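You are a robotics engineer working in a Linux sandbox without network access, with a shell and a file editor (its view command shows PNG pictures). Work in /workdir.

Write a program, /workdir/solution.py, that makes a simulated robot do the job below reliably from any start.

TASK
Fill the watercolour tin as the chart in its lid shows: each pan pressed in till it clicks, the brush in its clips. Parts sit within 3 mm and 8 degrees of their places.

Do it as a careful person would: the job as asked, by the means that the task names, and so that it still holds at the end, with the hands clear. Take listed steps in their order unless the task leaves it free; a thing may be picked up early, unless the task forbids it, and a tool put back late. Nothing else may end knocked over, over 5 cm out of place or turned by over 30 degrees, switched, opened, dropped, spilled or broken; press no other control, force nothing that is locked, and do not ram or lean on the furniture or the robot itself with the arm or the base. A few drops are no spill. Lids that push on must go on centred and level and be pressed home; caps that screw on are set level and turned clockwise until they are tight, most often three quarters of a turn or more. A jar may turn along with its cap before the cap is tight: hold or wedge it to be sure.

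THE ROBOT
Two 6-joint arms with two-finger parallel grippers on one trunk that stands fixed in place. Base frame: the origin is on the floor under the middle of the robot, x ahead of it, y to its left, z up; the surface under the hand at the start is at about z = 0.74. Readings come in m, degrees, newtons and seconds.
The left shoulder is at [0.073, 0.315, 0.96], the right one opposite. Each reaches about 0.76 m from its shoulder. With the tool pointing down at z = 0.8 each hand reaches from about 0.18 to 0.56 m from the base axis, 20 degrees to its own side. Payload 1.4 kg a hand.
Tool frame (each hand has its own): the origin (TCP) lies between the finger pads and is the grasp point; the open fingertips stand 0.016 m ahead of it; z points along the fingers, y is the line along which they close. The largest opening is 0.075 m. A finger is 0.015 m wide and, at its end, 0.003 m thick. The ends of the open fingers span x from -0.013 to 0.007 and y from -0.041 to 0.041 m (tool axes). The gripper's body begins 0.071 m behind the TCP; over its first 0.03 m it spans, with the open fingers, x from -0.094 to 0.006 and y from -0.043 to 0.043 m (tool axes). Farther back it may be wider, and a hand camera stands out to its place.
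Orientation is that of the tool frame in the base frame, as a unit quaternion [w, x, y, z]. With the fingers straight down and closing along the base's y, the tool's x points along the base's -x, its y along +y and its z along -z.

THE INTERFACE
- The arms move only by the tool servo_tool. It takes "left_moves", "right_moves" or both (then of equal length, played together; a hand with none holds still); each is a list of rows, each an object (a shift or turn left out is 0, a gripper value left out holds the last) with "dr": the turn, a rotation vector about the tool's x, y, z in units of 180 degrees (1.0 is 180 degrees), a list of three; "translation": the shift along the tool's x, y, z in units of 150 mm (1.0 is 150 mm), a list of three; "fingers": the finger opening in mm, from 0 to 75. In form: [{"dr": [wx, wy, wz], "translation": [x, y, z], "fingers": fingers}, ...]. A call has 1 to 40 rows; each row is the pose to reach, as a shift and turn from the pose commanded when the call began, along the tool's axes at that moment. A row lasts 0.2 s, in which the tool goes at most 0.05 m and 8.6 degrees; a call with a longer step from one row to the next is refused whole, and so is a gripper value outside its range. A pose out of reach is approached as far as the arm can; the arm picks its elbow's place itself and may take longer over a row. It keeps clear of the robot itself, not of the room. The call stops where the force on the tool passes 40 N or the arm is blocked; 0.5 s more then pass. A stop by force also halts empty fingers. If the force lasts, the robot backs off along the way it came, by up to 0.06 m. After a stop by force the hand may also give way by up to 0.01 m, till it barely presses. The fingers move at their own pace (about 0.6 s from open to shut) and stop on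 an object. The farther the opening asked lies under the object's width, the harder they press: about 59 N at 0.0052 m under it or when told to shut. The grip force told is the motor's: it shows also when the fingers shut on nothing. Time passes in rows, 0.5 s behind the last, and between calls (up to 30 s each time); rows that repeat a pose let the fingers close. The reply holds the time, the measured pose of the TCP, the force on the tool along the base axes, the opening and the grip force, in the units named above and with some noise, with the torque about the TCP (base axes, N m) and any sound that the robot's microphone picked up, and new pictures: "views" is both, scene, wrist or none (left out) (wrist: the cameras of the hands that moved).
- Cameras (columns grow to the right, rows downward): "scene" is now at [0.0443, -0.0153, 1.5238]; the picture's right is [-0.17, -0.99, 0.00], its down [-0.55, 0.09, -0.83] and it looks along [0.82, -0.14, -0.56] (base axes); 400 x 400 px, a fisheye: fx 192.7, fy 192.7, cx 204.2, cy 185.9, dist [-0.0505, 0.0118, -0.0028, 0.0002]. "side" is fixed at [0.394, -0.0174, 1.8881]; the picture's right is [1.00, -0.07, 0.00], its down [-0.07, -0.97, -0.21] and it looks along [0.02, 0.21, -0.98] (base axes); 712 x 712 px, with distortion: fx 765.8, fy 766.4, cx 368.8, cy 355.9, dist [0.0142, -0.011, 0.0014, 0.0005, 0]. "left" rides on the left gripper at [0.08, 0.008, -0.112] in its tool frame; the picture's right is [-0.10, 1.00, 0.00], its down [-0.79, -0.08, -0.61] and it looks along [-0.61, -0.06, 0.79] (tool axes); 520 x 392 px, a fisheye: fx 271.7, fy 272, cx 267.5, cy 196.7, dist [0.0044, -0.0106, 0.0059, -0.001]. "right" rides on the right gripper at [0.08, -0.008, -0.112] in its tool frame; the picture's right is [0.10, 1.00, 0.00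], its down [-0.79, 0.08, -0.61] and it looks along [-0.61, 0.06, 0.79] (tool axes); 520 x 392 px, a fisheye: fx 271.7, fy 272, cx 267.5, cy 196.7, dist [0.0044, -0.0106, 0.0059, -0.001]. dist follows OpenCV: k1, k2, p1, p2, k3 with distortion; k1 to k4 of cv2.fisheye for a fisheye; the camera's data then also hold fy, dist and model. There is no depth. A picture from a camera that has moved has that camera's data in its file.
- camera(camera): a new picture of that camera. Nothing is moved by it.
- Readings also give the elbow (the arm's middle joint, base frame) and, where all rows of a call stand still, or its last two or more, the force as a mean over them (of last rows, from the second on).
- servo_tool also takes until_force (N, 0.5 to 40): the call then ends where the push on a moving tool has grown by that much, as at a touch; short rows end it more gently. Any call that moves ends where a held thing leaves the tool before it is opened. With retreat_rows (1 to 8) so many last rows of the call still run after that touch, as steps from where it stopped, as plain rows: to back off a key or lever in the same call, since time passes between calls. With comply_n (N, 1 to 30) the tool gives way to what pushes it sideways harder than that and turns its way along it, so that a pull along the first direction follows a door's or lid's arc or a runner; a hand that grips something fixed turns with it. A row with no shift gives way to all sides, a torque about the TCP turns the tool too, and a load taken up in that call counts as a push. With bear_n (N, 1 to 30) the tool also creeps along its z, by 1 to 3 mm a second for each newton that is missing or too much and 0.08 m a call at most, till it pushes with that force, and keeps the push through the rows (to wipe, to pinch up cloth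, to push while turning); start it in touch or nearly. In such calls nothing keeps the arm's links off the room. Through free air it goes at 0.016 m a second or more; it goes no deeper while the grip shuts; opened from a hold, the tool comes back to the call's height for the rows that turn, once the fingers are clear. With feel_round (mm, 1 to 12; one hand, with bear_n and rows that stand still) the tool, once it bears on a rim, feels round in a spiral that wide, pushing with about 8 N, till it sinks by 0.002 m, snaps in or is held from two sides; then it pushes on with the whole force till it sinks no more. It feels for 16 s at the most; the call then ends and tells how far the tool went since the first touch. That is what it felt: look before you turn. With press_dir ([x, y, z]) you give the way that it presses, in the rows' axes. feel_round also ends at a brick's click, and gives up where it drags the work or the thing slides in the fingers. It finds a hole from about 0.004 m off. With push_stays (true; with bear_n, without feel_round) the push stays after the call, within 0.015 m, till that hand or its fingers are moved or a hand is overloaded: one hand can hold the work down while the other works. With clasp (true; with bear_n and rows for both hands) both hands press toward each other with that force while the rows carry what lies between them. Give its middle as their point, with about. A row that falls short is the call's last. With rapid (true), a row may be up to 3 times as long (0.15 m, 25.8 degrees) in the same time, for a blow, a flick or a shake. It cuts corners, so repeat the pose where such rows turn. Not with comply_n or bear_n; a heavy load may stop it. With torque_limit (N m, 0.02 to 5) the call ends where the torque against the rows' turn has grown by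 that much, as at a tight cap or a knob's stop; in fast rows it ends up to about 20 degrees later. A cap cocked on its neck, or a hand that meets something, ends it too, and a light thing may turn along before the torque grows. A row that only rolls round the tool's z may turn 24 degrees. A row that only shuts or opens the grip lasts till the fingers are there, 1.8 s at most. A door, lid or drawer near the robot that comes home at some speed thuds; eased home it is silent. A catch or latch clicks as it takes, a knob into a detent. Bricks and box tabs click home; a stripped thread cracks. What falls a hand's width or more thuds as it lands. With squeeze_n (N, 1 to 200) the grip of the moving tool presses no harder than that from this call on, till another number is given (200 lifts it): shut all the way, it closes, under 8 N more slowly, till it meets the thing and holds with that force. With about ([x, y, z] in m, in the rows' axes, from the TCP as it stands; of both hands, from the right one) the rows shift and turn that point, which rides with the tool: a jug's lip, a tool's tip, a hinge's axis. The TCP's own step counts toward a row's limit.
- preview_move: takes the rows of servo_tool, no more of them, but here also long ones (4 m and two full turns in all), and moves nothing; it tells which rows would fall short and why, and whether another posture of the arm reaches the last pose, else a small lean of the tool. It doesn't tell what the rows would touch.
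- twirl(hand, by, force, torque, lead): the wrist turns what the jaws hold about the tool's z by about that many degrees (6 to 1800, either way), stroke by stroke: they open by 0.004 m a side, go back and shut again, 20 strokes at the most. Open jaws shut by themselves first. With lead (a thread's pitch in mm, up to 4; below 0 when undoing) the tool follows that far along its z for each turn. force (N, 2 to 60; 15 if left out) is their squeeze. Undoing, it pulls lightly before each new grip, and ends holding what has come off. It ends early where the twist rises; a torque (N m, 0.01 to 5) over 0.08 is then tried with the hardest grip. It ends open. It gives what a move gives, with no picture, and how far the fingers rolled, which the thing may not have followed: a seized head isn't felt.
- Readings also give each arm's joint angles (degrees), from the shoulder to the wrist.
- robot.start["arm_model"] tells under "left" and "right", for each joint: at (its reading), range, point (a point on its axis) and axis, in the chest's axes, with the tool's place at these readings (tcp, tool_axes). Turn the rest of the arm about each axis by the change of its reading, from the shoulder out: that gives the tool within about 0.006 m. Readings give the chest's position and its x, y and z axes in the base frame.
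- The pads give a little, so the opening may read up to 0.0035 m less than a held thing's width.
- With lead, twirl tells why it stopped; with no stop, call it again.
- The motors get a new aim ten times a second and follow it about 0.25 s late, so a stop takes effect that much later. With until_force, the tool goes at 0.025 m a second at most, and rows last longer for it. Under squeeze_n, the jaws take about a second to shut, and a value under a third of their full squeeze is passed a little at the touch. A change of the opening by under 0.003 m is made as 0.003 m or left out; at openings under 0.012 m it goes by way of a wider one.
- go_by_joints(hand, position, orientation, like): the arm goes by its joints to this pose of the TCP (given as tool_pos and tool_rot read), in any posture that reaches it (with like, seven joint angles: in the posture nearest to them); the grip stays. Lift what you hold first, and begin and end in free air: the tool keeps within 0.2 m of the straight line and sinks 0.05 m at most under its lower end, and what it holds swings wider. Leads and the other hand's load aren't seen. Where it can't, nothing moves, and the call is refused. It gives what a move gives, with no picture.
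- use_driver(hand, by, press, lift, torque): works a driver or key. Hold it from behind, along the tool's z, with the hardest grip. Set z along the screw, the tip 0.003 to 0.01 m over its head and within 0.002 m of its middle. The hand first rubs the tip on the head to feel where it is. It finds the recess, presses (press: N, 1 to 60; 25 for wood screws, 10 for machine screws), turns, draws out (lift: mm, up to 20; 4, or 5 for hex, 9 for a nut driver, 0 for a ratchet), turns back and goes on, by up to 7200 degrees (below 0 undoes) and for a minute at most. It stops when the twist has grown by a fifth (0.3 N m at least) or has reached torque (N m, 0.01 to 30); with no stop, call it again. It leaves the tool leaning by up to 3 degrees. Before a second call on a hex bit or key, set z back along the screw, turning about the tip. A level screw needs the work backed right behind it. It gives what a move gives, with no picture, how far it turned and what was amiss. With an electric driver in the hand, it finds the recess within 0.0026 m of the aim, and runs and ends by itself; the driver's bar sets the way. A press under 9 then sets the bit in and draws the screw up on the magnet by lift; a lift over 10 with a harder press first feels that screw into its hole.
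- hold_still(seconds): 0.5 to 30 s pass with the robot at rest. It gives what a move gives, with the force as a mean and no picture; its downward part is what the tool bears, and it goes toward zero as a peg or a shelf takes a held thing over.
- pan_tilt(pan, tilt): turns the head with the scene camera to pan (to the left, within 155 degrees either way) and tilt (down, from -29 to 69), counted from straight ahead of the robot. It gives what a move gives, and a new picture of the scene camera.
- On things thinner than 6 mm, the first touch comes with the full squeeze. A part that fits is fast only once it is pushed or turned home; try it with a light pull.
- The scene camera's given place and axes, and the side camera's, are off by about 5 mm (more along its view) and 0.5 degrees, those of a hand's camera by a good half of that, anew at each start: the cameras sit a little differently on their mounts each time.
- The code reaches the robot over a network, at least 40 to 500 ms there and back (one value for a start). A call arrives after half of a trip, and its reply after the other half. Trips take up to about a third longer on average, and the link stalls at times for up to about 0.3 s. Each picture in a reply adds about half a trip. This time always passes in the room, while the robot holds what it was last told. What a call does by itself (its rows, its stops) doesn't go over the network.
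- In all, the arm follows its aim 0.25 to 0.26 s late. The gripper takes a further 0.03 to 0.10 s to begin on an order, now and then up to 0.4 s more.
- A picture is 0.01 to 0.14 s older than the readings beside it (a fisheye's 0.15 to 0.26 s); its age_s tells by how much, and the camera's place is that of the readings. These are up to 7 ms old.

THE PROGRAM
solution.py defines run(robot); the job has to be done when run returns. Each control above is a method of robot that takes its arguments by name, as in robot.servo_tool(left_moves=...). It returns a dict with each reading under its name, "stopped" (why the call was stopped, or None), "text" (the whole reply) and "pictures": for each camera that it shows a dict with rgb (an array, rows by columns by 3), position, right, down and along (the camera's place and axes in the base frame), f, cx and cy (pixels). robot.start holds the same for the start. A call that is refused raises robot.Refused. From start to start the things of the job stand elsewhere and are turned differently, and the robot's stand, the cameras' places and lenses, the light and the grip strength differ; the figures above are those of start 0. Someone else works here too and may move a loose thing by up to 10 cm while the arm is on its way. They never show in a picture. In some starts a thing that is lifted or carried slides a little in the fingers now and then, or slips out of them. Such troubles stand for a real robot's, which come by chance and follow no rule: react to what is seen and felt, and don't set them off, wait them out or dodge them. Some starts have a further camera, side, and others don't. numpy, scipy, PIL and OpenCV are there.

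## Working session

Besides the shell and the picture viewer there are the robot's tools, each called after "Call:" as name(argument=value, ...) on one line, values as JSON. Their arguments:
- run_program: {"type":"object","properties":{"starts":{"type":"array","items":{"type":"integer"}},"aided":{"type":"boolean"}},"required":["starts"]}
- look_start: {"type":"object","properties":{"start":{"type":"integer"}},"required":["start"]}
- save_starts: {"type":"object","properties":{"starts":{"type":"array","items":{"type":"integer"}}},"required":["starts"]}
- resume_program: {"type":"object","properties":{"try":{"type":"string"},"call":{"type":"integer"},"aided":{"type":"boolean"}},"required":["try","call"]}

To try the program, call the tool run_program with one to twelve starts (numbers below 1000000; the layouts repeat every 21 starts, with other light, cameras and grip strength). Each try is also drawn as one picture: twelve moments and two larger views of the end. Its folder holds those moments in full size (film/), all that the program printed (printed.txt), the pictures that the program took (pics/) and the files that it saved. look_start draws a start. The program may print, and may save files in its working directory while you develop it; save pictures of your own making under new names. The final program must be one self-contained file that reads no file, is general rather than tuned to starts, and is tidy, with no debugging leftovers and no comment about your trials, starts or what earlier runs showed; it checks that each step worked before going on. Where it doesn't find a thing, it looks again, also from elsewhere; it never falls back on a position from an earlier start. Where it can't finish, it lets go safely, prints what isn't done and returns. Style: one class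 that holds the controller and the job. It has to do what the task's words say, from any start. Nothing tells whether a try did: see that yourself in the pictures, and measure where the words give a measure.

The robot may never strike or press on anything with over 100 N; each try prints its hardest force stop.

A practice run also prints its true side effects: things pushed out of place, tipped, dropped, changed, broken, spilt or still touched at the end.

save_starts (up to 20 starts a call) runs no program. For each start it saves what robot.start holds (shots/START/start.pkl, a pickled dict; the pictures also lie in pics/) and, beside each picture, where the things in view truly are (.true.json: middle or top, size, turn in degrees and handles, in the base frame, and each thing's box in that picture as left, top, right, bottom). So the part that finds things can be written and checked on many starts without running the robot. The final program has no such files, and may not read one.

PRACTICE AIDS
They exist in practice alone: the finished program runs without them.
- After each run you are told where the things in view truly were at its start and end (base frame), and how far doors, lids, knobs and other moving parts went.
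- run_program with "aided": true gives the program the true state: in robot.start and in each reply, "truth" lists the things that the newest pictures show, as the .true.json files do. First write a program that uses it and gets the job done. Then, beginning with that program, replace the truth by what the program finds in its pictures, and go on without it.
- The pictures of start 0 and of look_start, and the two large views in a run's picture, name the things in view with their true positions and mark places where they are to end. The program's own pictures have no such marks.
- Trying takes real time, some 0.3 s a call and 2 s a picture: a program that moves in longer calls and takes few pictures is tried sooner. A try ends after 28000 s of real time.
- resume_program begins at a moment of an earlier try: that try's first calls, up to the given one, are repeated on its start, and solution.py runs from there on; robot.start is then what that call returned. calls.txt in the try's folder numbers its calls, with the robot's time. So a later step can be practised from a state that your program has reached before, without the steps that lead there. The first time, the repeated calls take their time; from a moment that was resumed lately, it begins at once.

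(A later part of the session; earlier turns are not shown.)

```bash
cd /workdir; grep -v -E "settle|  load|  line|  meas|   F " runs/026_start21/dbg.txt | cut -c1-200
```

```text
 16   tin moved [ 3.7 -2.1  0. ]
 48 edge 0.684 tin [526.4  88.4 -85.2] chart [0 1 2 3 4 5 6 7] 35.75400165586617 cpu 12
 48 left [ -0.1   0.5  -0.9  -1.8   1.5  -2.8   0.1  -0.2  -0.  -12.2  -5.1   2.2]
 48 right [-0.7  0.7  0.2  0.6  2.8 -1.8 -0.3 -0.9 -0.   3.9 -4.5  1.6]
 48 ora2:7(619,-39) pur2:16(608,-151) bro4:20(515,-160) pin3:21(565,-98) yel2:0(555,-461) red4:32(607,304) tur4:32(576,251) yel2:16(466,229) blu2:15(451,346) gre2:16(547,359) bla3:19(526,259) brush [ 
 48 FETCH gamboge pan t=106
 48   plan left final 1.0 pitch 5 w 30 [-18.1  65.1 -37.8 -27.   -6.3 -64.2]
 50   plan left final 1.0 pitch 5 w 30 [-18.   65.2 -37.8 -26.9  -6.3 -64.2]
 57   sink n1 [ 0.1 -0.2  0.7] 
 58   held [ 2.  -0.  18.1] gap 0.0288
 58   plan left final 1.0 pitch 4 w 30 [-18.4  65.7 -39.  -26.   -5.5 -63.9]
 61   plan left final 0.9 pitch 7 w 30 [-17.3  64.1 -36.2 -28.   -7.8 -64.8]
 75   sink n2 [-1.1  0.2  0.5] true [ 0.4 -0.8  1. ] yaw 0 tilt 2
 77    heard snap
 79   DONE gamboge pan true [ 0.4 -0.8  0. ] yaw 0 tilt 0
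 79 FETCH crimson pan t=183
 79   plan left final 2.8 pitch 20 w 30 [-17.6  62.1 -32.3 -35.3 -20.1 -63.3]
 82   plan left final 2.8 pitch 20 w 30 [-17.6  62.1 -32.2 -35.4 -20.1 -63.2]
 89   sink n2 [-1.3  0.1 -2.5] 
 90   held [ 2.3  0.  15.9] gap 0.0288
 90   plan left final 1.9 pitch 20 w 30 [-17.5  62.2 -32.  -35.8 -20.  -63.3]
 93   plan left final 2.0 pitch 20 w 30 [-17.4  62.  -31.3 -36.3 -20.2 -63.4]
110   sink n3 [-0.4 -1.8  2.4] true [-0.4 -0.6  2. ] yaw 0 tilt 4
116   review err [0.3 0.  0. ] tilt 0/0 True true [-0.4 -0.6  1. ] yaw 0 tilt 0
116   left crimson pan true [-0.4 -0.6  1. ] yaw 0 tilt 0
116 FETCH cobalt pan t=273
116   plan left final 4.2 pitch 15 w 30 [-23.6  72.6 -53.4 -24.2 -14.8 -57.7]
118   plan left final 4.3 pitch -10 w 30 [-16.3  63.6 -31.7 -33.2 -11.  114.4]
124   sink n1 [ 0.9 -0.2  0.8] 
125   held [ 0.2 -0.  18.3] gap 0.0291
125   plan left final 4.0 pitch -10 w 30 [-16.1  63.5 -31.4 -33.4 -11.1 114.3]
128   plan left final 4.0 pitch -9 w 30 [-16.6  63.6 -32.1 -32.6 -10.1 114.8]
141   sink n1 [-1.3  0.8  1.2] true [-1.4 -2.3  3. ] yaw 0 tilt 3
143    heard snap
145   DONE cobalt pan true [-0.3 -0.4  0. ] yaw 0 tilt 0
145 FETCH viridian pan t=347
145   plan left final 3.0 pitch 20 w 30 [-24.1  72.2 -52.3 -27.3 -19.1 -57.1]
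148   plan left final 3.0 pitch 20 w 30 [-24.1  72.2 -52.3 -27.3 -19.1 -57.1]
150 A step failed: the thing is not where it was
150 RECOVER
152 FETCH lampblack pan t=360
152   plan left final 6.2 pitch 30 w 30 [-25.3  71.8 -50.  -35.4 -27.4 -53.7]
154   stock [ 520.2  333.7 1002.3] ['gre(512,293)']
154   plan left final 6.1 pitch 30 w 30 [-25.3  71.6 -49.4 -35.8 -27.4 -53.5]
156 A step failed: the thing is not where it was
156 RECOVER
158 FETCH cadmium pan t=376
158 A step failed: there is no way to take the thing to its place
158 RECOVER
160 FETCH mauve pan t=378
160   plan right stop 8.2 pitch 20 w 30 [ 50.   46.3  -0.7 -62.2  10.9  40.5]
164   plan right stop 7.9 pitch 20 w 30 [ 50.   46.3  -0.7 -62.2  10.9  40.6]
179   sink n2 [ 3.   1.5 -2.1] 
180   held [ 6.3 -0.  14.9] gap 0.0288
180   plan right stop 6.5 pitch 21 w 30 [ 50.1  46.6  -0.7 -63.   11.2  40.4]
183   plan right stop 6.7 pitch 23 w 30 [ 49.5  45.3   2.2 -66.2  12.8  40.5]
186   sink n1 [-3.4 -3.5 -0.4] true [  42.5 -187.9   -4. ] yaw -5 tilt 2
190   review err [-1.4 -1.5  0.2] tilt 0/0 False true [  42.4 -188.9   -5. ] yaw -5 tilt 0
190   left mauve pan true [  42.4 -188.9   -5. ] yaw -5 tilt 0
190 FETCH umber pan t=467
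190   plan right stop 8.4 pitch 5 w 30 [ 45.1  42.1   7.4 -54.1   1.6  47.3]
192   stock [ 444.3 -227.4 1004.4] ['yel(641,-153)']
192   plan right stop 8.4 pitch 5 w 30 [ 45.1  42.2   7.3 -54.    1.6  47.3]
202   sink n2 [0.7 1.8 1.5] 
203   held [ 3.5 -0.  18.8] gap 0.0288
203   plan right stop 8.4 pitch 5 w 30 [ 45.3  42.3   6.6 -53.3   1.4  47.1]
206   plan right stop 8.4 pitch 5 w 30 [ 45.2  42.1   7.2 -53.8   1.6  47.3]
210   sink n2 [-1.3 -1.7  0.6] true [  72.3 -194.3   -4. ] yaw -5 tilt 1
214   review err [-1.1 -0.8  0.1] tilt 0/0 False true [  72.2 -195.3   -5. ] yaw -5 tilt 0
214   left umber pan true [  72.2 -195.3   -5. ] yaw -5 tilt 0
214 FETCH cadmium pan t=531
214 A step failed: there is no way to take the thing to its place
214 RECOVER
216 FETCH umber pan t=535
216   plan left final 4.7 pitch 25 w 30 [-24.8  72.1 -51.5 -31.1 -23.3 -55.2]
220   plan left final 4.4 pitch 25 w 30 [-24.7  71.9 -51.1 -31.3 -23.3 -55.2]
224 A step failed: the thing is not where it was
224 RECOVER
226 POKE crimson pan t=563 true [-0.4 -0.6  1. ] yaw 1 tilt 0
238   sink n3 [ 2.  -0.1  2.7] 
240    heard snap
241   DONE crimson pan true [ 0.6 -0.6  0. ] yaw 0 tilt 0
241 FETCH mauve pan t=601
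241   plan left final 1.6 pitch 10 w 30 [-22.9  72.5 -53.  -21.7 -10.5 -59. ]
244   stock [ 348.8  117.6 1004.6] ['bro(349,-54)']
244   plan left final 1.5 pitch 10 w 30 [-22.9  72.4 -52.8 -21.9 -10.5 -59. ]
251   sink n1 [ 1.2 -0.6  1.6] 
252   held [ 3.5 -0.  19.1] gap 0.0288
252   plan left final 1.2 pitch 11 w 30 [-22.7  71.5 -51.4 -22.7 -11.3 -59.2]
255   plan left final 1.2 pitch 12 w 30 [-22.3  70.9 -50.4 -23.5 -12.2 -59.4]
259 A step failed: the place has gone out of reach
259 RECOVER
261   plan left stop 5.7 pitch 5 w 30 [ -6.8  36.3  18.9 -57.9  -0.9   9.7]
263   plan left final 1.2 pitch 14 w 30 [-21.8  68.5 -45.6 -26.6 -13.9 -59.8]
267 A step failed: the place has gone out of reach
267 RECOVER
269   plan left stop 5.6 pitch 6 w 30 [ -6.8  35.5  20.2 -59.3  -0.8   9.7]
271   stock [ 304.6  256.8 1015.7] ['bla(523,258)']
271   plan left stop 5.9 pitch 14 w 30 [-22.9  33.7  22.6 -67.6  -3.3  -3.9]
274   sink n1 [-0.9  0.1  1.4] true [ -61.8 -140.7   -2. ] yaw 55 tilt 4
278   review err [-2.   0.3 -0.2] tilt 0/0 False true [ -61.8 -140.7   -5. ] yaw 55 tilt 0
278   left mauve pan true [ -61.8 -140.7   -5. ] yaw 55 tilt 0
278 FETCH viridian pan t=690
278   plan left final 2.9 pitch 20 w 30 [-24.2  71.4 -50.7 -28.3 -19.1 -56.6]
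280   plan left final 2.9 pitch 20 w 30 [-24.2  71.4 -50.7 -28.3 -19.1 -56.6]
287   sink n2 [ 0.4 -0.6  0.4] 
288   held [ 4.   0.  18.5] gap 0.0288
288   plan left final 2.1 pitch 21 w 30 [-23.9  70.7 -49.3 -29.2 -19.6 -56.7]
291   plan left final 2.3 pitch 22 w 30 [-23.3  69.7 -47.1 -31.2 -21.4 -57. ]
301   sink n2 [-0.5 -1.1  1.8] true [-0.3 -1.3  2. ] yaw 0 tilt 0
304    heard snap
306   DONE viridian pan true [-0.3 -1.3  0. ] yaw 0 tilt 0
306 FETCH lampblack pan t=760
306   plan left final 6.2 pitch 30 w 30 [-25.3  72.2 -50.6 -35.3 -27.4 -53.3]
309   plan left final 6.2 pitch 30 w 30 [-25.3  72.  -50.3 -35.5 -27.4 -53.3]
311 A step failed: the thing is not where it was
311 RECOVER
313 FETCH mauve pan t=773
313   plan left final 1.6 pitch 10 w 30 [-22.9  72.9 -53.8 -21.3 -10.6 -59.1]
315   plan left final 1.6 pitch 10 w 30 [-22.9  72.8 -53.6 -21.4 -10.6 -59.1]
322   sink n2 [ 0.9 -0.4  1.5] 
323   held [ 3.8 -0.  19. ] gap 0.0288
323   plan left final 1.4 pitch 10 w 30 [-22.9  72.8 -53.9 -21.2 -10.8 -59. ]
326   plan left final 1.3 pitch 11 w 30 [-22.4  71.8 -52.2 -22.5 -11.8 -59.2]
332 A step failed: the place has gone out of reach
332 RECOVER
334   plan left stop 5.7 pitch 5 w 30 [ -6.7  36.6  18.6 -57.6  -1.1   9.6]
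336   stock [ 305.2  256.6 1014.8] ['bla(523,258)']
336   plan left final 1.2 pitch 13 w 30 [-22.   69.2 -47.1 -25.7 -13.3 -59.6]
340 A step failed: the place has gone out of reach
340 RECOVER
342   plan left stop 5.7 pitch 7 w 30 [-14.3  36.5  18.3 -58.9   0.   17.2]
344   plan left stop 5.8 pitch 12 w 30 [-22.9  34.8  20.7 -65.3  -3.2  -4. ]
347   sink n1 [-3.8  0.9  0.7] true [ -63.1 -143.6   -3. ] yaw 55 tilt 2
351   review err [-2.2  0.6 -0.3] tilt 0/0 False true [ -63.  -142.6   -5. ] yaw 54 tilt 0
351   left mauve pan true [ -63.  -142.6   -5. ] yaw 54 tilt 0
351 FETCH lampblack pan t=869
351   plan left final 6.1 pitch 30 w 30 [-25.2  71.5 -49.2 -36.1 -27.3 -53.2]
353   plan left final 6.1 pitch 30 w 30 [-25.2  71.4 -49.1 -36.1 -27.3 -53.2]
355 A step failed: the thing is not where it was
355 RECOVER
357 FETCH cadmium pan t=882
357 A step failed: there is no way to take the thing to its place
357 RECOVER
359 FETCH umber pan t=885
359   plan left final 4.3 pitch 25 w 30 [-24.6  71.5 -50.3 -31.7 -23.3 -55.1]
361   plan left final 4.4 pitch 25 w 30 [-24.6  71.6 -50.5 -31.7 -23.3 -55.1]
365 A step failed: the thing is not where it was
365 RECOVER
367 FETCH mauve pan t=905
367   plan left final 1.5 pitch 10 w 30 [-22.8  72.3 -52.6 -21.9 -10.6 -59. ]
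369   plan left final 1.5 pitch 10 w 30 [-22.8  72.2 -52.5 -22.  -10.6 -59. ]
377   sink n2 [-0.2  1.3 -0.4] 
378   held [ 1.7 -0.  17.5] gap 0.0288
378   plan left final 1.4 pitch 9 w 30 [-22.9  72.7 -53.4 -21.3 -10.1 -59. ]
381   plan left final 1.4 pitch 10 w 30 [-22.4  72.4 -52.7 -22.  -11.  -59.3]
390   sink n1 [-1.5 -0.2  1.9] true [-0.3 -0.5  1. ] yaw 0 tilt 1
392    heard snap
394   DONE mauve pan true [ 0.7 -0.6  0. ] yaw 0 tilt 0
394 FETCH cadmium pan t=968
394 A step failed: there is no way to take the thing to its place
394 RECOVER
396 FETCH umber pan t=972
396   plan right stop 12.5 pitch 25 w 30 [ 39.9  42.4   8.2 -68.   17.1  49.6]
400 A step failed: there is no way to take the thing to its place
400 RECOVER
402 FETCH lampblack pan t=988
402   plan right stop 27.5 pitch 35 w 30 [ 21.2  28.3  35.9 -71.4 -36.7 -76.8]
404   plan right stop 28.7 pitch 35 w 30 [ 21.2  28.3  35.9 -71.4 -36.7 -76.8]
406 A step failed: the thing is not where it was
406 RECOVER
408 FETCH cadmium pan t=1003
408 A step failed: there is no way to take the thing to its place
408 RECOVER
410 FETCH umber pan t=1006
410 A step failed: there is no way to take the thing to its place
410 RECOVER
412 FETCH cadmium pan t=1010
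412 A step failed: there is no way to take the thing to its place
412 RECOVER
414 FETCH umber pan t=1013
414 A step failed: there is no way to take the thing to its place
414 RECOVER
416 FETCH cadmium pan t=1016
416 A step failed: there is no way to take the thing to its place
416 RECOVER
418 FETCH umber pan t=1019
418 A step failed: there is no way to take the thing to its place
418 RECOVER
422   stock [ 458.8 -384.   981.4] []
424   stock [ 394.  -390.1 1007.2] []
426   stock [ 266.3 -381.8 1005.1] []
428   stock [ 460.3 -261.5  979.2] []
430   gone yellow [ 542.6 -461.9  753.8]
430   stock [ 543.6 -473.1 1005.7] []
432   stock [ 558.7 -315.2 1001.7] []
434   stock [ 395.3 -258.2 1004.4] ['bro(350,-57)', 'yel(549,-462)']
434 FETCH lampblack pan t=1064
434   plan right stop 11.2 pitch 15 w 19 [ 18.3  28.1  32.5 -75.9   0.9  13.7]
436 A step failed: there is no way to take the thing to its place
436 RECOVER
438 FETCH lampblack pan t=1076
438 A step failed: there is no way to take the thing to its place
438 RECOVER
440 FETCH lampblack pan t=1080
440 A step failed: there is no way to take the thing to its place
440 RECOVER
442 FETCH travel brush t=1083
442   plan right stop 7.5 pitch -0 w 9 [ 56.4  58.1 -21.5 -37.7  -1.9  66.1]
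444   plan right stop 7.5 pitch -0 w 9 [ 56.4  58.  -21.4 -37.7  -1.9  66.1]
454   sink n3 [ 0.7 -0.2  0.6] 
455   held [ 0.8  0.  14.5] gap 0.0066
455   plan right stop 7.4 pitch -1 w 9 [ 56.5  58.3 -21.9 -37.2  -2.4  65.9]
458   plan right stop 7.4 pitch -1 w 9 [ 56.5  58.3 -21.9 -37.2  -2.4  65.9]
463   sink n3 [-0.7 -0.9  1.4] true [  26.8 -146.    -7. ] yaw 25 tilt 8
467   clips 12 1 [-1.4  3.   0. ] true [  28.6 -148.2   -8. ] yaw 25 tilt 34
467   stock [ 392.1  -16.4 1006.2] ['red(341,52)']
467   review err [-3.1  0.   0.4] tilt 0/34 False true [  28.6 -148.2   -8. ] yaw 25 tilt 34
467   left travel brush true [  28.6 -148.2   -8. ] yaw 25 tilt 34
467 FETCH travel brush t=1145
467 A step failed: there is no way to take the thing to its place
467 RECOVER
469 FETCH travel brush t=1148
469 A step failed: there is no way to take the thing to its place
469 RECOVER
471 FETCH travel brush t=1151
471 A step failed: there is no way to take the thing to its place
471 RECOVER
473 FETCH travel brush t=1154
473 A step failed: there is no way to take the thing to its place
473 RECOVER
475 FETCH travel brush t=1156
475 A step failed: there is no way to take the thing to its place
475 RECOVER
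477 FETCH travel brush t=1159
477 A step failed: there is no way to take the thing to its place
477 RECOVER
480 Not in place: orange pan, brown pan, black pan, brush
480 t=1169 cpu 103
```

View /workdir/runs/026_start21/film.png

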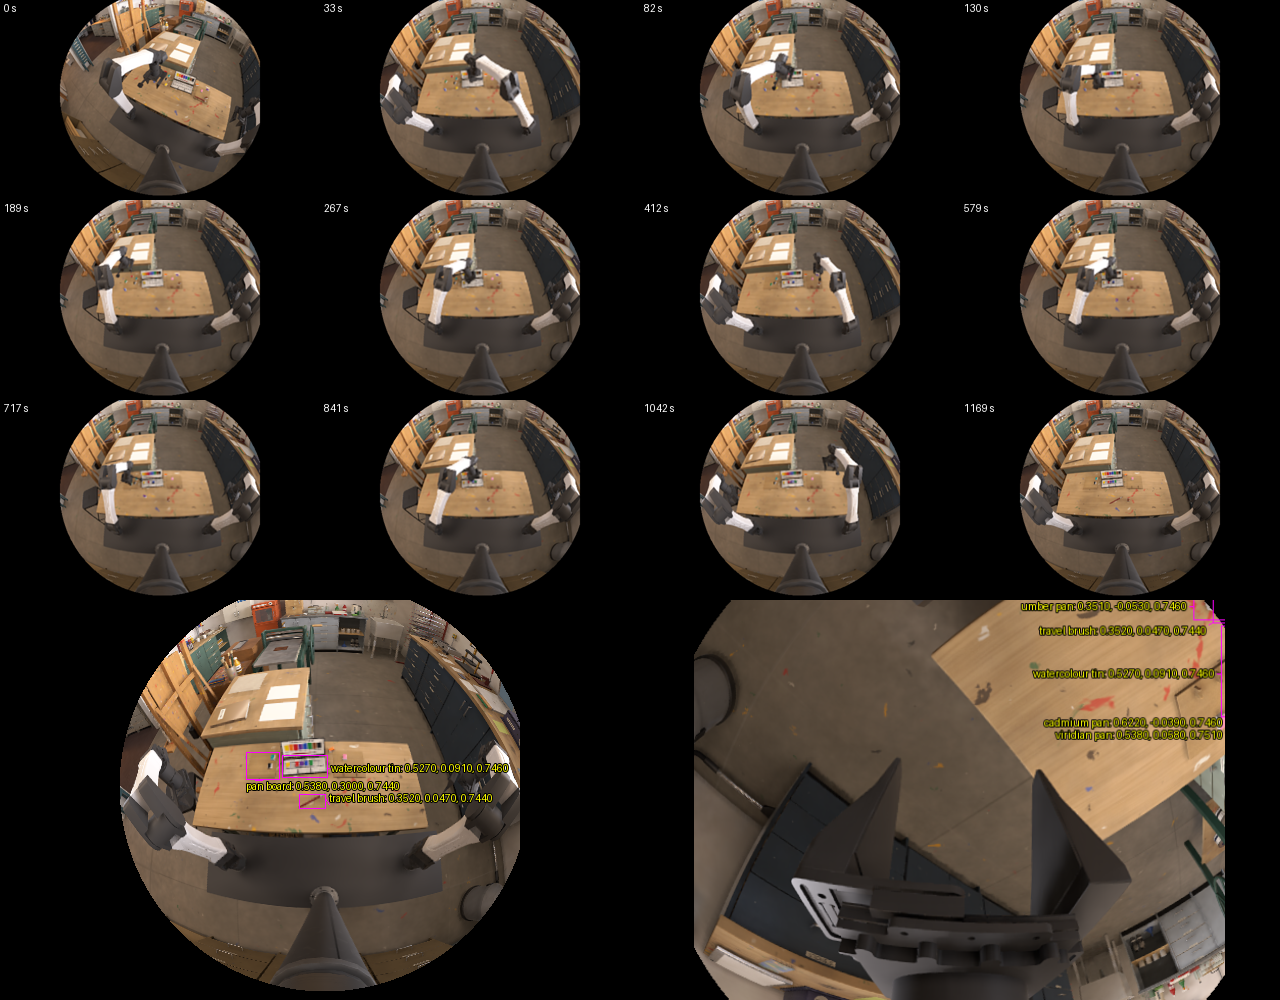

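```bash
cd /workdir; grep -v -E "settle|  load|  line|  meas|   F |RECOVER" runs/026_start26/dbg.txt | cut -c1-170
```

```text
 16   tin moved [9.6 6.8 0. ]
 48 edge 0.618 tin [439.1  35.5 176.5] chart [0 1 2 3 4 5 6 7] 22.315622007194687 cpu 12
 48 left [ 0.   0.7  0.3  2.1  0.3 -1.7  0.5 -1.   0.   8.9 -2.7  1.6]
 48 right [-0.4  0.5 -0.  -1.5  1.6 -1.7 -0.1 -0.6 -0.  -6.2 -3.6  1.3]
 48 ora2:3(571,-104) bro4:21(471,-227) pin2:14(518,-147) bla1:2(576,-229) gre2:14(570,303) tur4:30(527,207) yel3:0(496,348) yel3:24(442,282) blu3:24(423,197) bla2:15(406,
 48 FETCH gamboge pan t=108
 48   plan left final 2.1 pitch 10 w 30 [-31.   73.8 -56.3 -28.9   3.4  28.9]
 50   plan left final 2.1 pitch 10 w 30 [-31.   73.8 -56.3 -28.9   3.4  28.9]
 59   sink n2 [-0.  -1.   0.4] 
 60   held [ 2.4  0.  18.2] gap 0.0286
 60   plan left final 1.6 pitch 11 w 30 [-31.1  72.4 -53.6 -30.6   3.7  29. ]
 63   plan left final 1.5 pitch 12 w 30 [-31.4  70.5 -49.8 -33.5   4.3  29.1]
 67 A step failed: stopped in row 8 (left hand): the held thing left the tool; the commanded pose is now the measured one
 69 A step failed: the fingers do not hold the thing
 71 FETCH cobalt pan t=160
 71   plan left final 0.8 pitch 5 w 30 [-35.1  55.1 -19.1 -42.8   1.4  33.1]
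 73   plan left final 0.8 pitch 5 w 30 [-35.   54.9 -18.7 -43.    1.4  33.1]
 79   sink n1 [ 0.5 -0.3  1.3] 
 80   held [ 2.1 -0.  18.7] gap 0.0286
 80   plan left final 0.7 pitch 5 w 30 [-35.   54.9 -19.1 -42.5   1.3  33.1]
 83   plan left final 0.7 pitch 7 w 30 [-35.6  52.2 -14.3 -46.6   2.6  33.6]
 94   sink n2 [-0.2 -0.2  0.8] true [ 0.5 -0.7  2. ] yaw 0 tilt 2
 96    heard snap
 98   DONE cobalt pan true [ 0.5 -0.7  0. ] yaw 0 tilt 0
 98 FETCH viridian pan t=226
 98 A step failed: there is no way to take the thing to its place
100 FETCH lampblack pan t=229
100   plan left final 1.4 pitch -0 w 30 [-38.6  47.3  -3.4 -46.4  -1.2  36.7]
102   plan left final 1.4 pitch -0 w 30 [-38.6  47.2  -3.2 -46.5  -1.2  36.7]
106 A step failed: the thing lies otherwise than it seemed
108 FETCH crimson pan t=247
108   plan left final 15.0 pitch 50 w 30 [ -42.6   41.1   25.8 -112.    27.9   29.9]
110   plan left final 14.9 pitch 50 w 30 [ -42.6   41.1   25.8 -112.    27.9   29.9]
116   sink n1 [0.9 0.4 0.6] 
117   held [-3.1  0.  15. ] gap 0.0289
117   plan left stop 7.7 pitch 15 w 30 [-29.   22.3  41.7 -73.8 -14.2 -58.4]
120   plan left stop 7.7 pitch 15 w 30 [-29.   22.3  41.7 -73.8 -14.2 -58.4]
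123   sink n1 [-4.1  3.   0.7] true [ 159.7 -113.9   -1. ] yaw -85 tilt 35
127   review err [-1.8  1.1  2.1] tilt 13/0 False true [ 159.9 -117.9   -5. ] yaw -85 tilt 0
127   left crimson pan true [ 159.9 -117.9   -5. ] yaw -85 tilt 0
127 FETCH cadmium pan t=300
127 A step failed: there is no way to take the thing to its place
129 FETCH umber pan t=304
129   plan right final 1.2 pitch 5 w 30 [ 43.4  58.9 -26.3 -34.7  -4.7 -44.8]
133   plan right final 0.9 pitch 5 w 30 [ 43.4  58.9 -26.3 -34.7  -4.7 -44.8]
139   sink n1 [-0.1 -0.   0.3] 
140   held [ 1.8  0.  17.8] gap 0.0289
140   plan right final 0.8 pitch 5 w 30 [ 43.4  59.1 -26.7 -34.2  -4.5 -44.7]
143   plan right final 0.8 pitch 6 w 30 [ 43.7  57.5 -23.6 -36.7  -5.6 -45.2]
153   sink n3 [-0.5  0.7  1.8] true [ 0.6 -0.6  1. ] yaw 1 tilt 1
155    heard snap
157   DONE umber pan true [-0.4 -0.7  0. ] yaw 1 tilt 0
157 FETCH cadmium pan t=368
157 A step failed: there is no way to take the thing to its place
159 FETCH crimson pan t=372
159   plan left final 1.8 pitch 5 w 30 [-32.5  64.8 -38.1 -33.6   1.3  30.6]
163   plan left final 1.6 pitch 5 w 30 [-32.5  64.9 -38.2 -33.5   1.3  30.6]
169   sink n1 [ 1. -0.  1.] 
170   held [ 1.9 -0.  18.4] gap 0.0286
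170   plan left final 0.9 pitch 4 w 30 [-32.4  65.6 -39.7 -32.2   1.   30.5]
173   plan left final 0.8 pitch 6 w 30 [-32.8  63.5 -36.1 -35.2   1.8  30.7]
186   sink n2 [-1.  -0.   1.2] true [ 1.4 -0.7  3. ] yaw 0 tilt 2
188    heard snap
190   DONE crimson pan true [-0.6 -0.8  0. ] yaw 0 tilt 0
190 FETCH viridian pan t=452
190   plan left stop 13.7 pitch 20 w 19 [-27.9  20.3  42.9 -75.3 -18.6 -58.8]
193   plan left stop 14.8 pitch 20 w 19 [-27.9  20.3  42.9 -75.3 -18.6 -58.8]
199   sink n1 [-0.   0.1  1.8] 
200   held [ 8.7 -0.  17.2] gap 0.0178
200   plan left stop 7.9 pitch 20 w 19 [-27.9  19.9  42.9 -75.  -18.8 -58.9]
203   plan left stop 7.9 pitch 20 w 19 [-27.9  19.9  42.9 -75.  -18.8 -58.9]
206   sink n1 [-1.9  1.6  0.3] true [  90.7 -115.1    2. ] yaw 3 tilt 33
210   review err [-0.9  2.5  5.3] tilt 24/0 False true [  90.5 -112.1   -5. ] yaw 3 tilt 0
210   left viridian pan true [  90.5 -112.1   -5. ] yaw 3 tilt 0
210 FETCH lampblack pan t=503
210   plan left final 1.1 pitch -0 w 30 [-38.5  46.8  -2.4 -46.9  -1.2  36.6]
212   plan left final 1.1 pitch -0 w 30 [-38.5  46.8  -2.4 -46.9  -1.2  36.7]
216 A step failed: the thing lies otherwise than it seemed
218 FETCH viridian pan t=522
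218   plan left final 1.5 pitch -0 w 30 [-35.4  54.5 -17.2 -39.9  -1.2  33.6]
220   plan left final 0.9 pitch 5 w 30 [-36.5  50.1  -9.5 -47.2   1.5  34.6]
226   sink n1 [ 1.2 -0.7 -0.1] 
227   held [ 3.   0.  17.2] gap 0.0286
227   plan left final 0.7 pitch 5 w 30 [-36.4  50.4 -10.1 -46.9   1.5  34.5]
230   plan left final 0.6 pitch 7 w 30 [-36.9  48.7  -7.5 -49.5   2.5  34.8]
245   sink n2 [ 0.7  0.9 -0. ] true [ 0.5 -0.1  1. ] yaw 1 tilt 1
248    heard snap
250   DONE viridian pan true [ 0.5 -0.1  0. ] yaw 1 tilt 0
250 FETCH lampblack pan t=603
250   plan left final 1.5 pitch -0 w 30 [-38.7  46.9  -2.7 -46.8  -1.2  36.7]
253   plan left final 1.5 pitch -0 w 30 [-38.7  46.9  -2.7 -46.8  -1.2  36.7]
255 A step failed: the thing lies otherwise than it seemed
257 FETCH cadmium pan t=618
257 A step failed: there is no way to take the thing to its place
259 FETCH lampblack pan t=621
259   plan left final 1.3 pitch -0 w 30 [-38.7  46.9  -2.7 -46.8  -1.2  36.7]
261   plan left final 1.3 pitch -0 w 30 [-38.7  46.9  -2.6 -46.8  -1.2  36.8]
268   sink n1 [ 1.7 -0.1  1.3] 
269   held [ 2.4 -0.  17.6] gap 0.0289
269   plan left final 0.8 pitch -0 w 30 [-38.5  47.2  -3.4 -46.1  -1.4  36.6]
272   plan left final 0.8 pitch -0 w 30 [-38.5  47.4  -3.9 -45.7  -1.5  36.5]
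280   sink n1 [-1.6  0.5  1.1] true [2.6 0.1 4. ] yaw 0 tilt 1
288   review err [-1.4  0.3  0. ] tilt 0/0 True true [-0.4 -0.1  1. ] yaw 0 tilt 0
288   left lampblack pan true [-0.4 -0.1  1. ] yaw 0 tilt 0
288 FETCH cadmium pan t=690
288 A step failed: there is no way to take the thing to its place
290 POKE lampblack pan t=694 true [-0.4 -0.1  1. ] yaw 0 tilt 0
298   sink n3 [-1.1  0.3  2.6] 
300    heard snap
301   DONE lampblack pan true [-0.4 -0.1  0. ] yaw 0 tilt 0
301 FETCH cadmium pan t=718
301 A step failed: there is no way to take the thing to its place
303 FETCH cadmium pan t=722
303 A step failed: there is no way to take the thing to its place
305 FETCH cadmium pan t=725
305 A step failed: there is no way to take the thing to its place
309   stock [ 438.2 -105.1 1001.9] []
313   stock [ 429.3 -255.2  993.9] ['bla(519,-507)']
315   stock [ 341.2 -125.8 1004.4] ['yel(513,22)']
315 POKE gamboge pan t=750 true [ 4.3 -1.6  2. ] yaw 0 tilt 17
323   sink n3 [0.  1.4 3. ] 
331   review err [0.7 0.9 0.7] tilt 16/16 False true [ 3.3 -1.6  2. ] yaw 0 tilt 16
331   left gamboge pan true [ 3.3 -1.6  2. ] yaw 0 tilt 16
331 FETCH gamboge pan t=784
331   plan left final 4.7 pitch 25 w 30 [-33.7  54.7 -17.1 -61.9  11.1  29.7]
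335   plan left final 4.2 pitch 25 w 30 [-33.7  54.7 -17.2 -61.9  11.1  29.7]
340 A step failed: the place has gone out of reach
342 FETCH gamboge pan t=813
342   plan left final 5.8 pitch 30 w 30 [-34.6  51.3  -9.1 -70.8  13.8  29.6]
344   plan left final 4.6 pitch 25 w 30 [-33.7  54.7 -17.2 -61.9  11.1  29.7]
352   sink n1 [-1.7  0.9 -3.3] 
353   held [ 2.9 -0.  14.8] gap 0.0292
353   plan left final 3.7 pitch 24 w 30 [-33.6  55.4 -17.8 -61.5  10.8  29.7]
356   plan left final 3.8 pitch 24 w 30 [-33.4  55.5 -18.  -61.2  10.5  29.8]
365   sink n3 [ 1.2 -0.8  5.5] true [-4.6  0.2  5. ] yaw 1 tilt 5
371   stock [390.5  56.2 984.1] ['yel(612,115)']
371   review err [-1.7 -0.5 -1. ] tilt 0/15 True true [-2.5 -0.7  2. ] yaw -1 tilt 15
371   left gamboge pan true [-2.5 -0.7  2. ] yaw -1 tilt 15
371 POKE gamboge pan t=878 true [-2.5 -0.7  2. ] yaw -1 tilt 15
381   sink n3 [ 0.6 -0.4  2.5] 
389   review err [-1.7  0.5 -1. ] tilt 0/15 True true [-2.6  0.3  2. ] yaw -1 tilt 15
389   left gamboge pan true [-2.6  0.3  2. ] yaw -1 tilt 15
389 POKE gamboge pan t=917 true [-2.6  0.3  2. ] yaw -1 tilt 15
398   sink n3 [-0.4 -0.6  2.6] 
406   review err [-1.7  0.4 -1. ] tilt 0/15 True true [-2.6  0.3  2. ] yaw -1 tilt 15
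406   left gamboge pan true [-2.6  0.3  2. ] yaw -1 tilt 15
406 FETCH gamboge pan t=953
406   plan left final 2.4 pitch 15 w 30 [-31.9  64.9 -38.7 -42.    6.   29.5]
408   plan left final 2.4 pitch 15 w 30 [-31.9  64.9 -38.6 -42.    6.   29.5]
410 A step failed: the thing is not where it was
414   stock [421.2 142.9 981.2] ['yel(514,22)']
416   stock [ 442.1 -108.2 1004.6] []
418   stock [ 344.3  128.4 1001.5] []
420   stock [307.2 -57.9 992.9] []
422   stock [464.7  32.4 997.4] []
424   gone yellow [517.2  23.4 752.4]
424   stock [ 541.3  167.7 1000.4] []
426   stock [445.3 260.2 997. ] ['yel(515,23)']
428   stock [ 329.7  260.8 1001.5] []
430   stock [ 223.4  139.5 1001.2] ['yel(226,-92)']
430 FETCH mauve pan t=1014
430 A step failed: there is no way to take the thing to its place
432 FETCH mauve pan t=1019
432 A step failed: there is no way to take the thing to its place
434 FETCH mauve pan t=1022
434 A step failed: there is no way to take the thing to its place
436 FETCH mauve pan t=1026
436 A step failed: there is no way to take the thing to its place
438 FETCH mauve pan t=1030
438 A step failed: there is no way to take the thing to its place
440 FETCH mauve pan t=1034
440 A step failed: there is no way to take the thing to its place
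442 FETCH mauve pan t=1038
442 A step failed: there is no way to take the thing to its place
444 FETCH travel brush t=1041
444   plan right final 4.3 pitch 15 w 9 [ 44.4  70.7 -49.5 -30.  -12.  -44.8]
448   plan right final 4.0 pitch 15 w 9 [ 44.4  70.7 -49.5 -30.  -12.  -44.8]
456   sink n2 [-0.7 -0.3 -1.9] 
457   held [ 1.8 -0.  13.2] gap 0.0065
457   plan right final 4.2 pitch 16 w 9 [ 44.6  69.8 -47.2 -31.8 -12.5 -45. ]
460   plan right final 4.2 pitch 16 w 9 [ 44.7  69.9 -47.6 -31.7 -12.5 -45. ]
471   sink n1 [-0.7 -1.   1.7] true [0.5 1.  2. ] yaw 0 tilt 18
478   clips 50 2 [ 1.3  0.4 -0. ] true [1.6 0.  0. ] yaw 0 tilt 79
478   review None None true [1.6 0.  0. ] yaw 0 tilt 79
478   DONE travel brush true [1.6 0.  0. ] yaw 0 tilt 79
479 Not in place: yellow pan, orange pan, purple pan
479 t=1127 cpu 86
```

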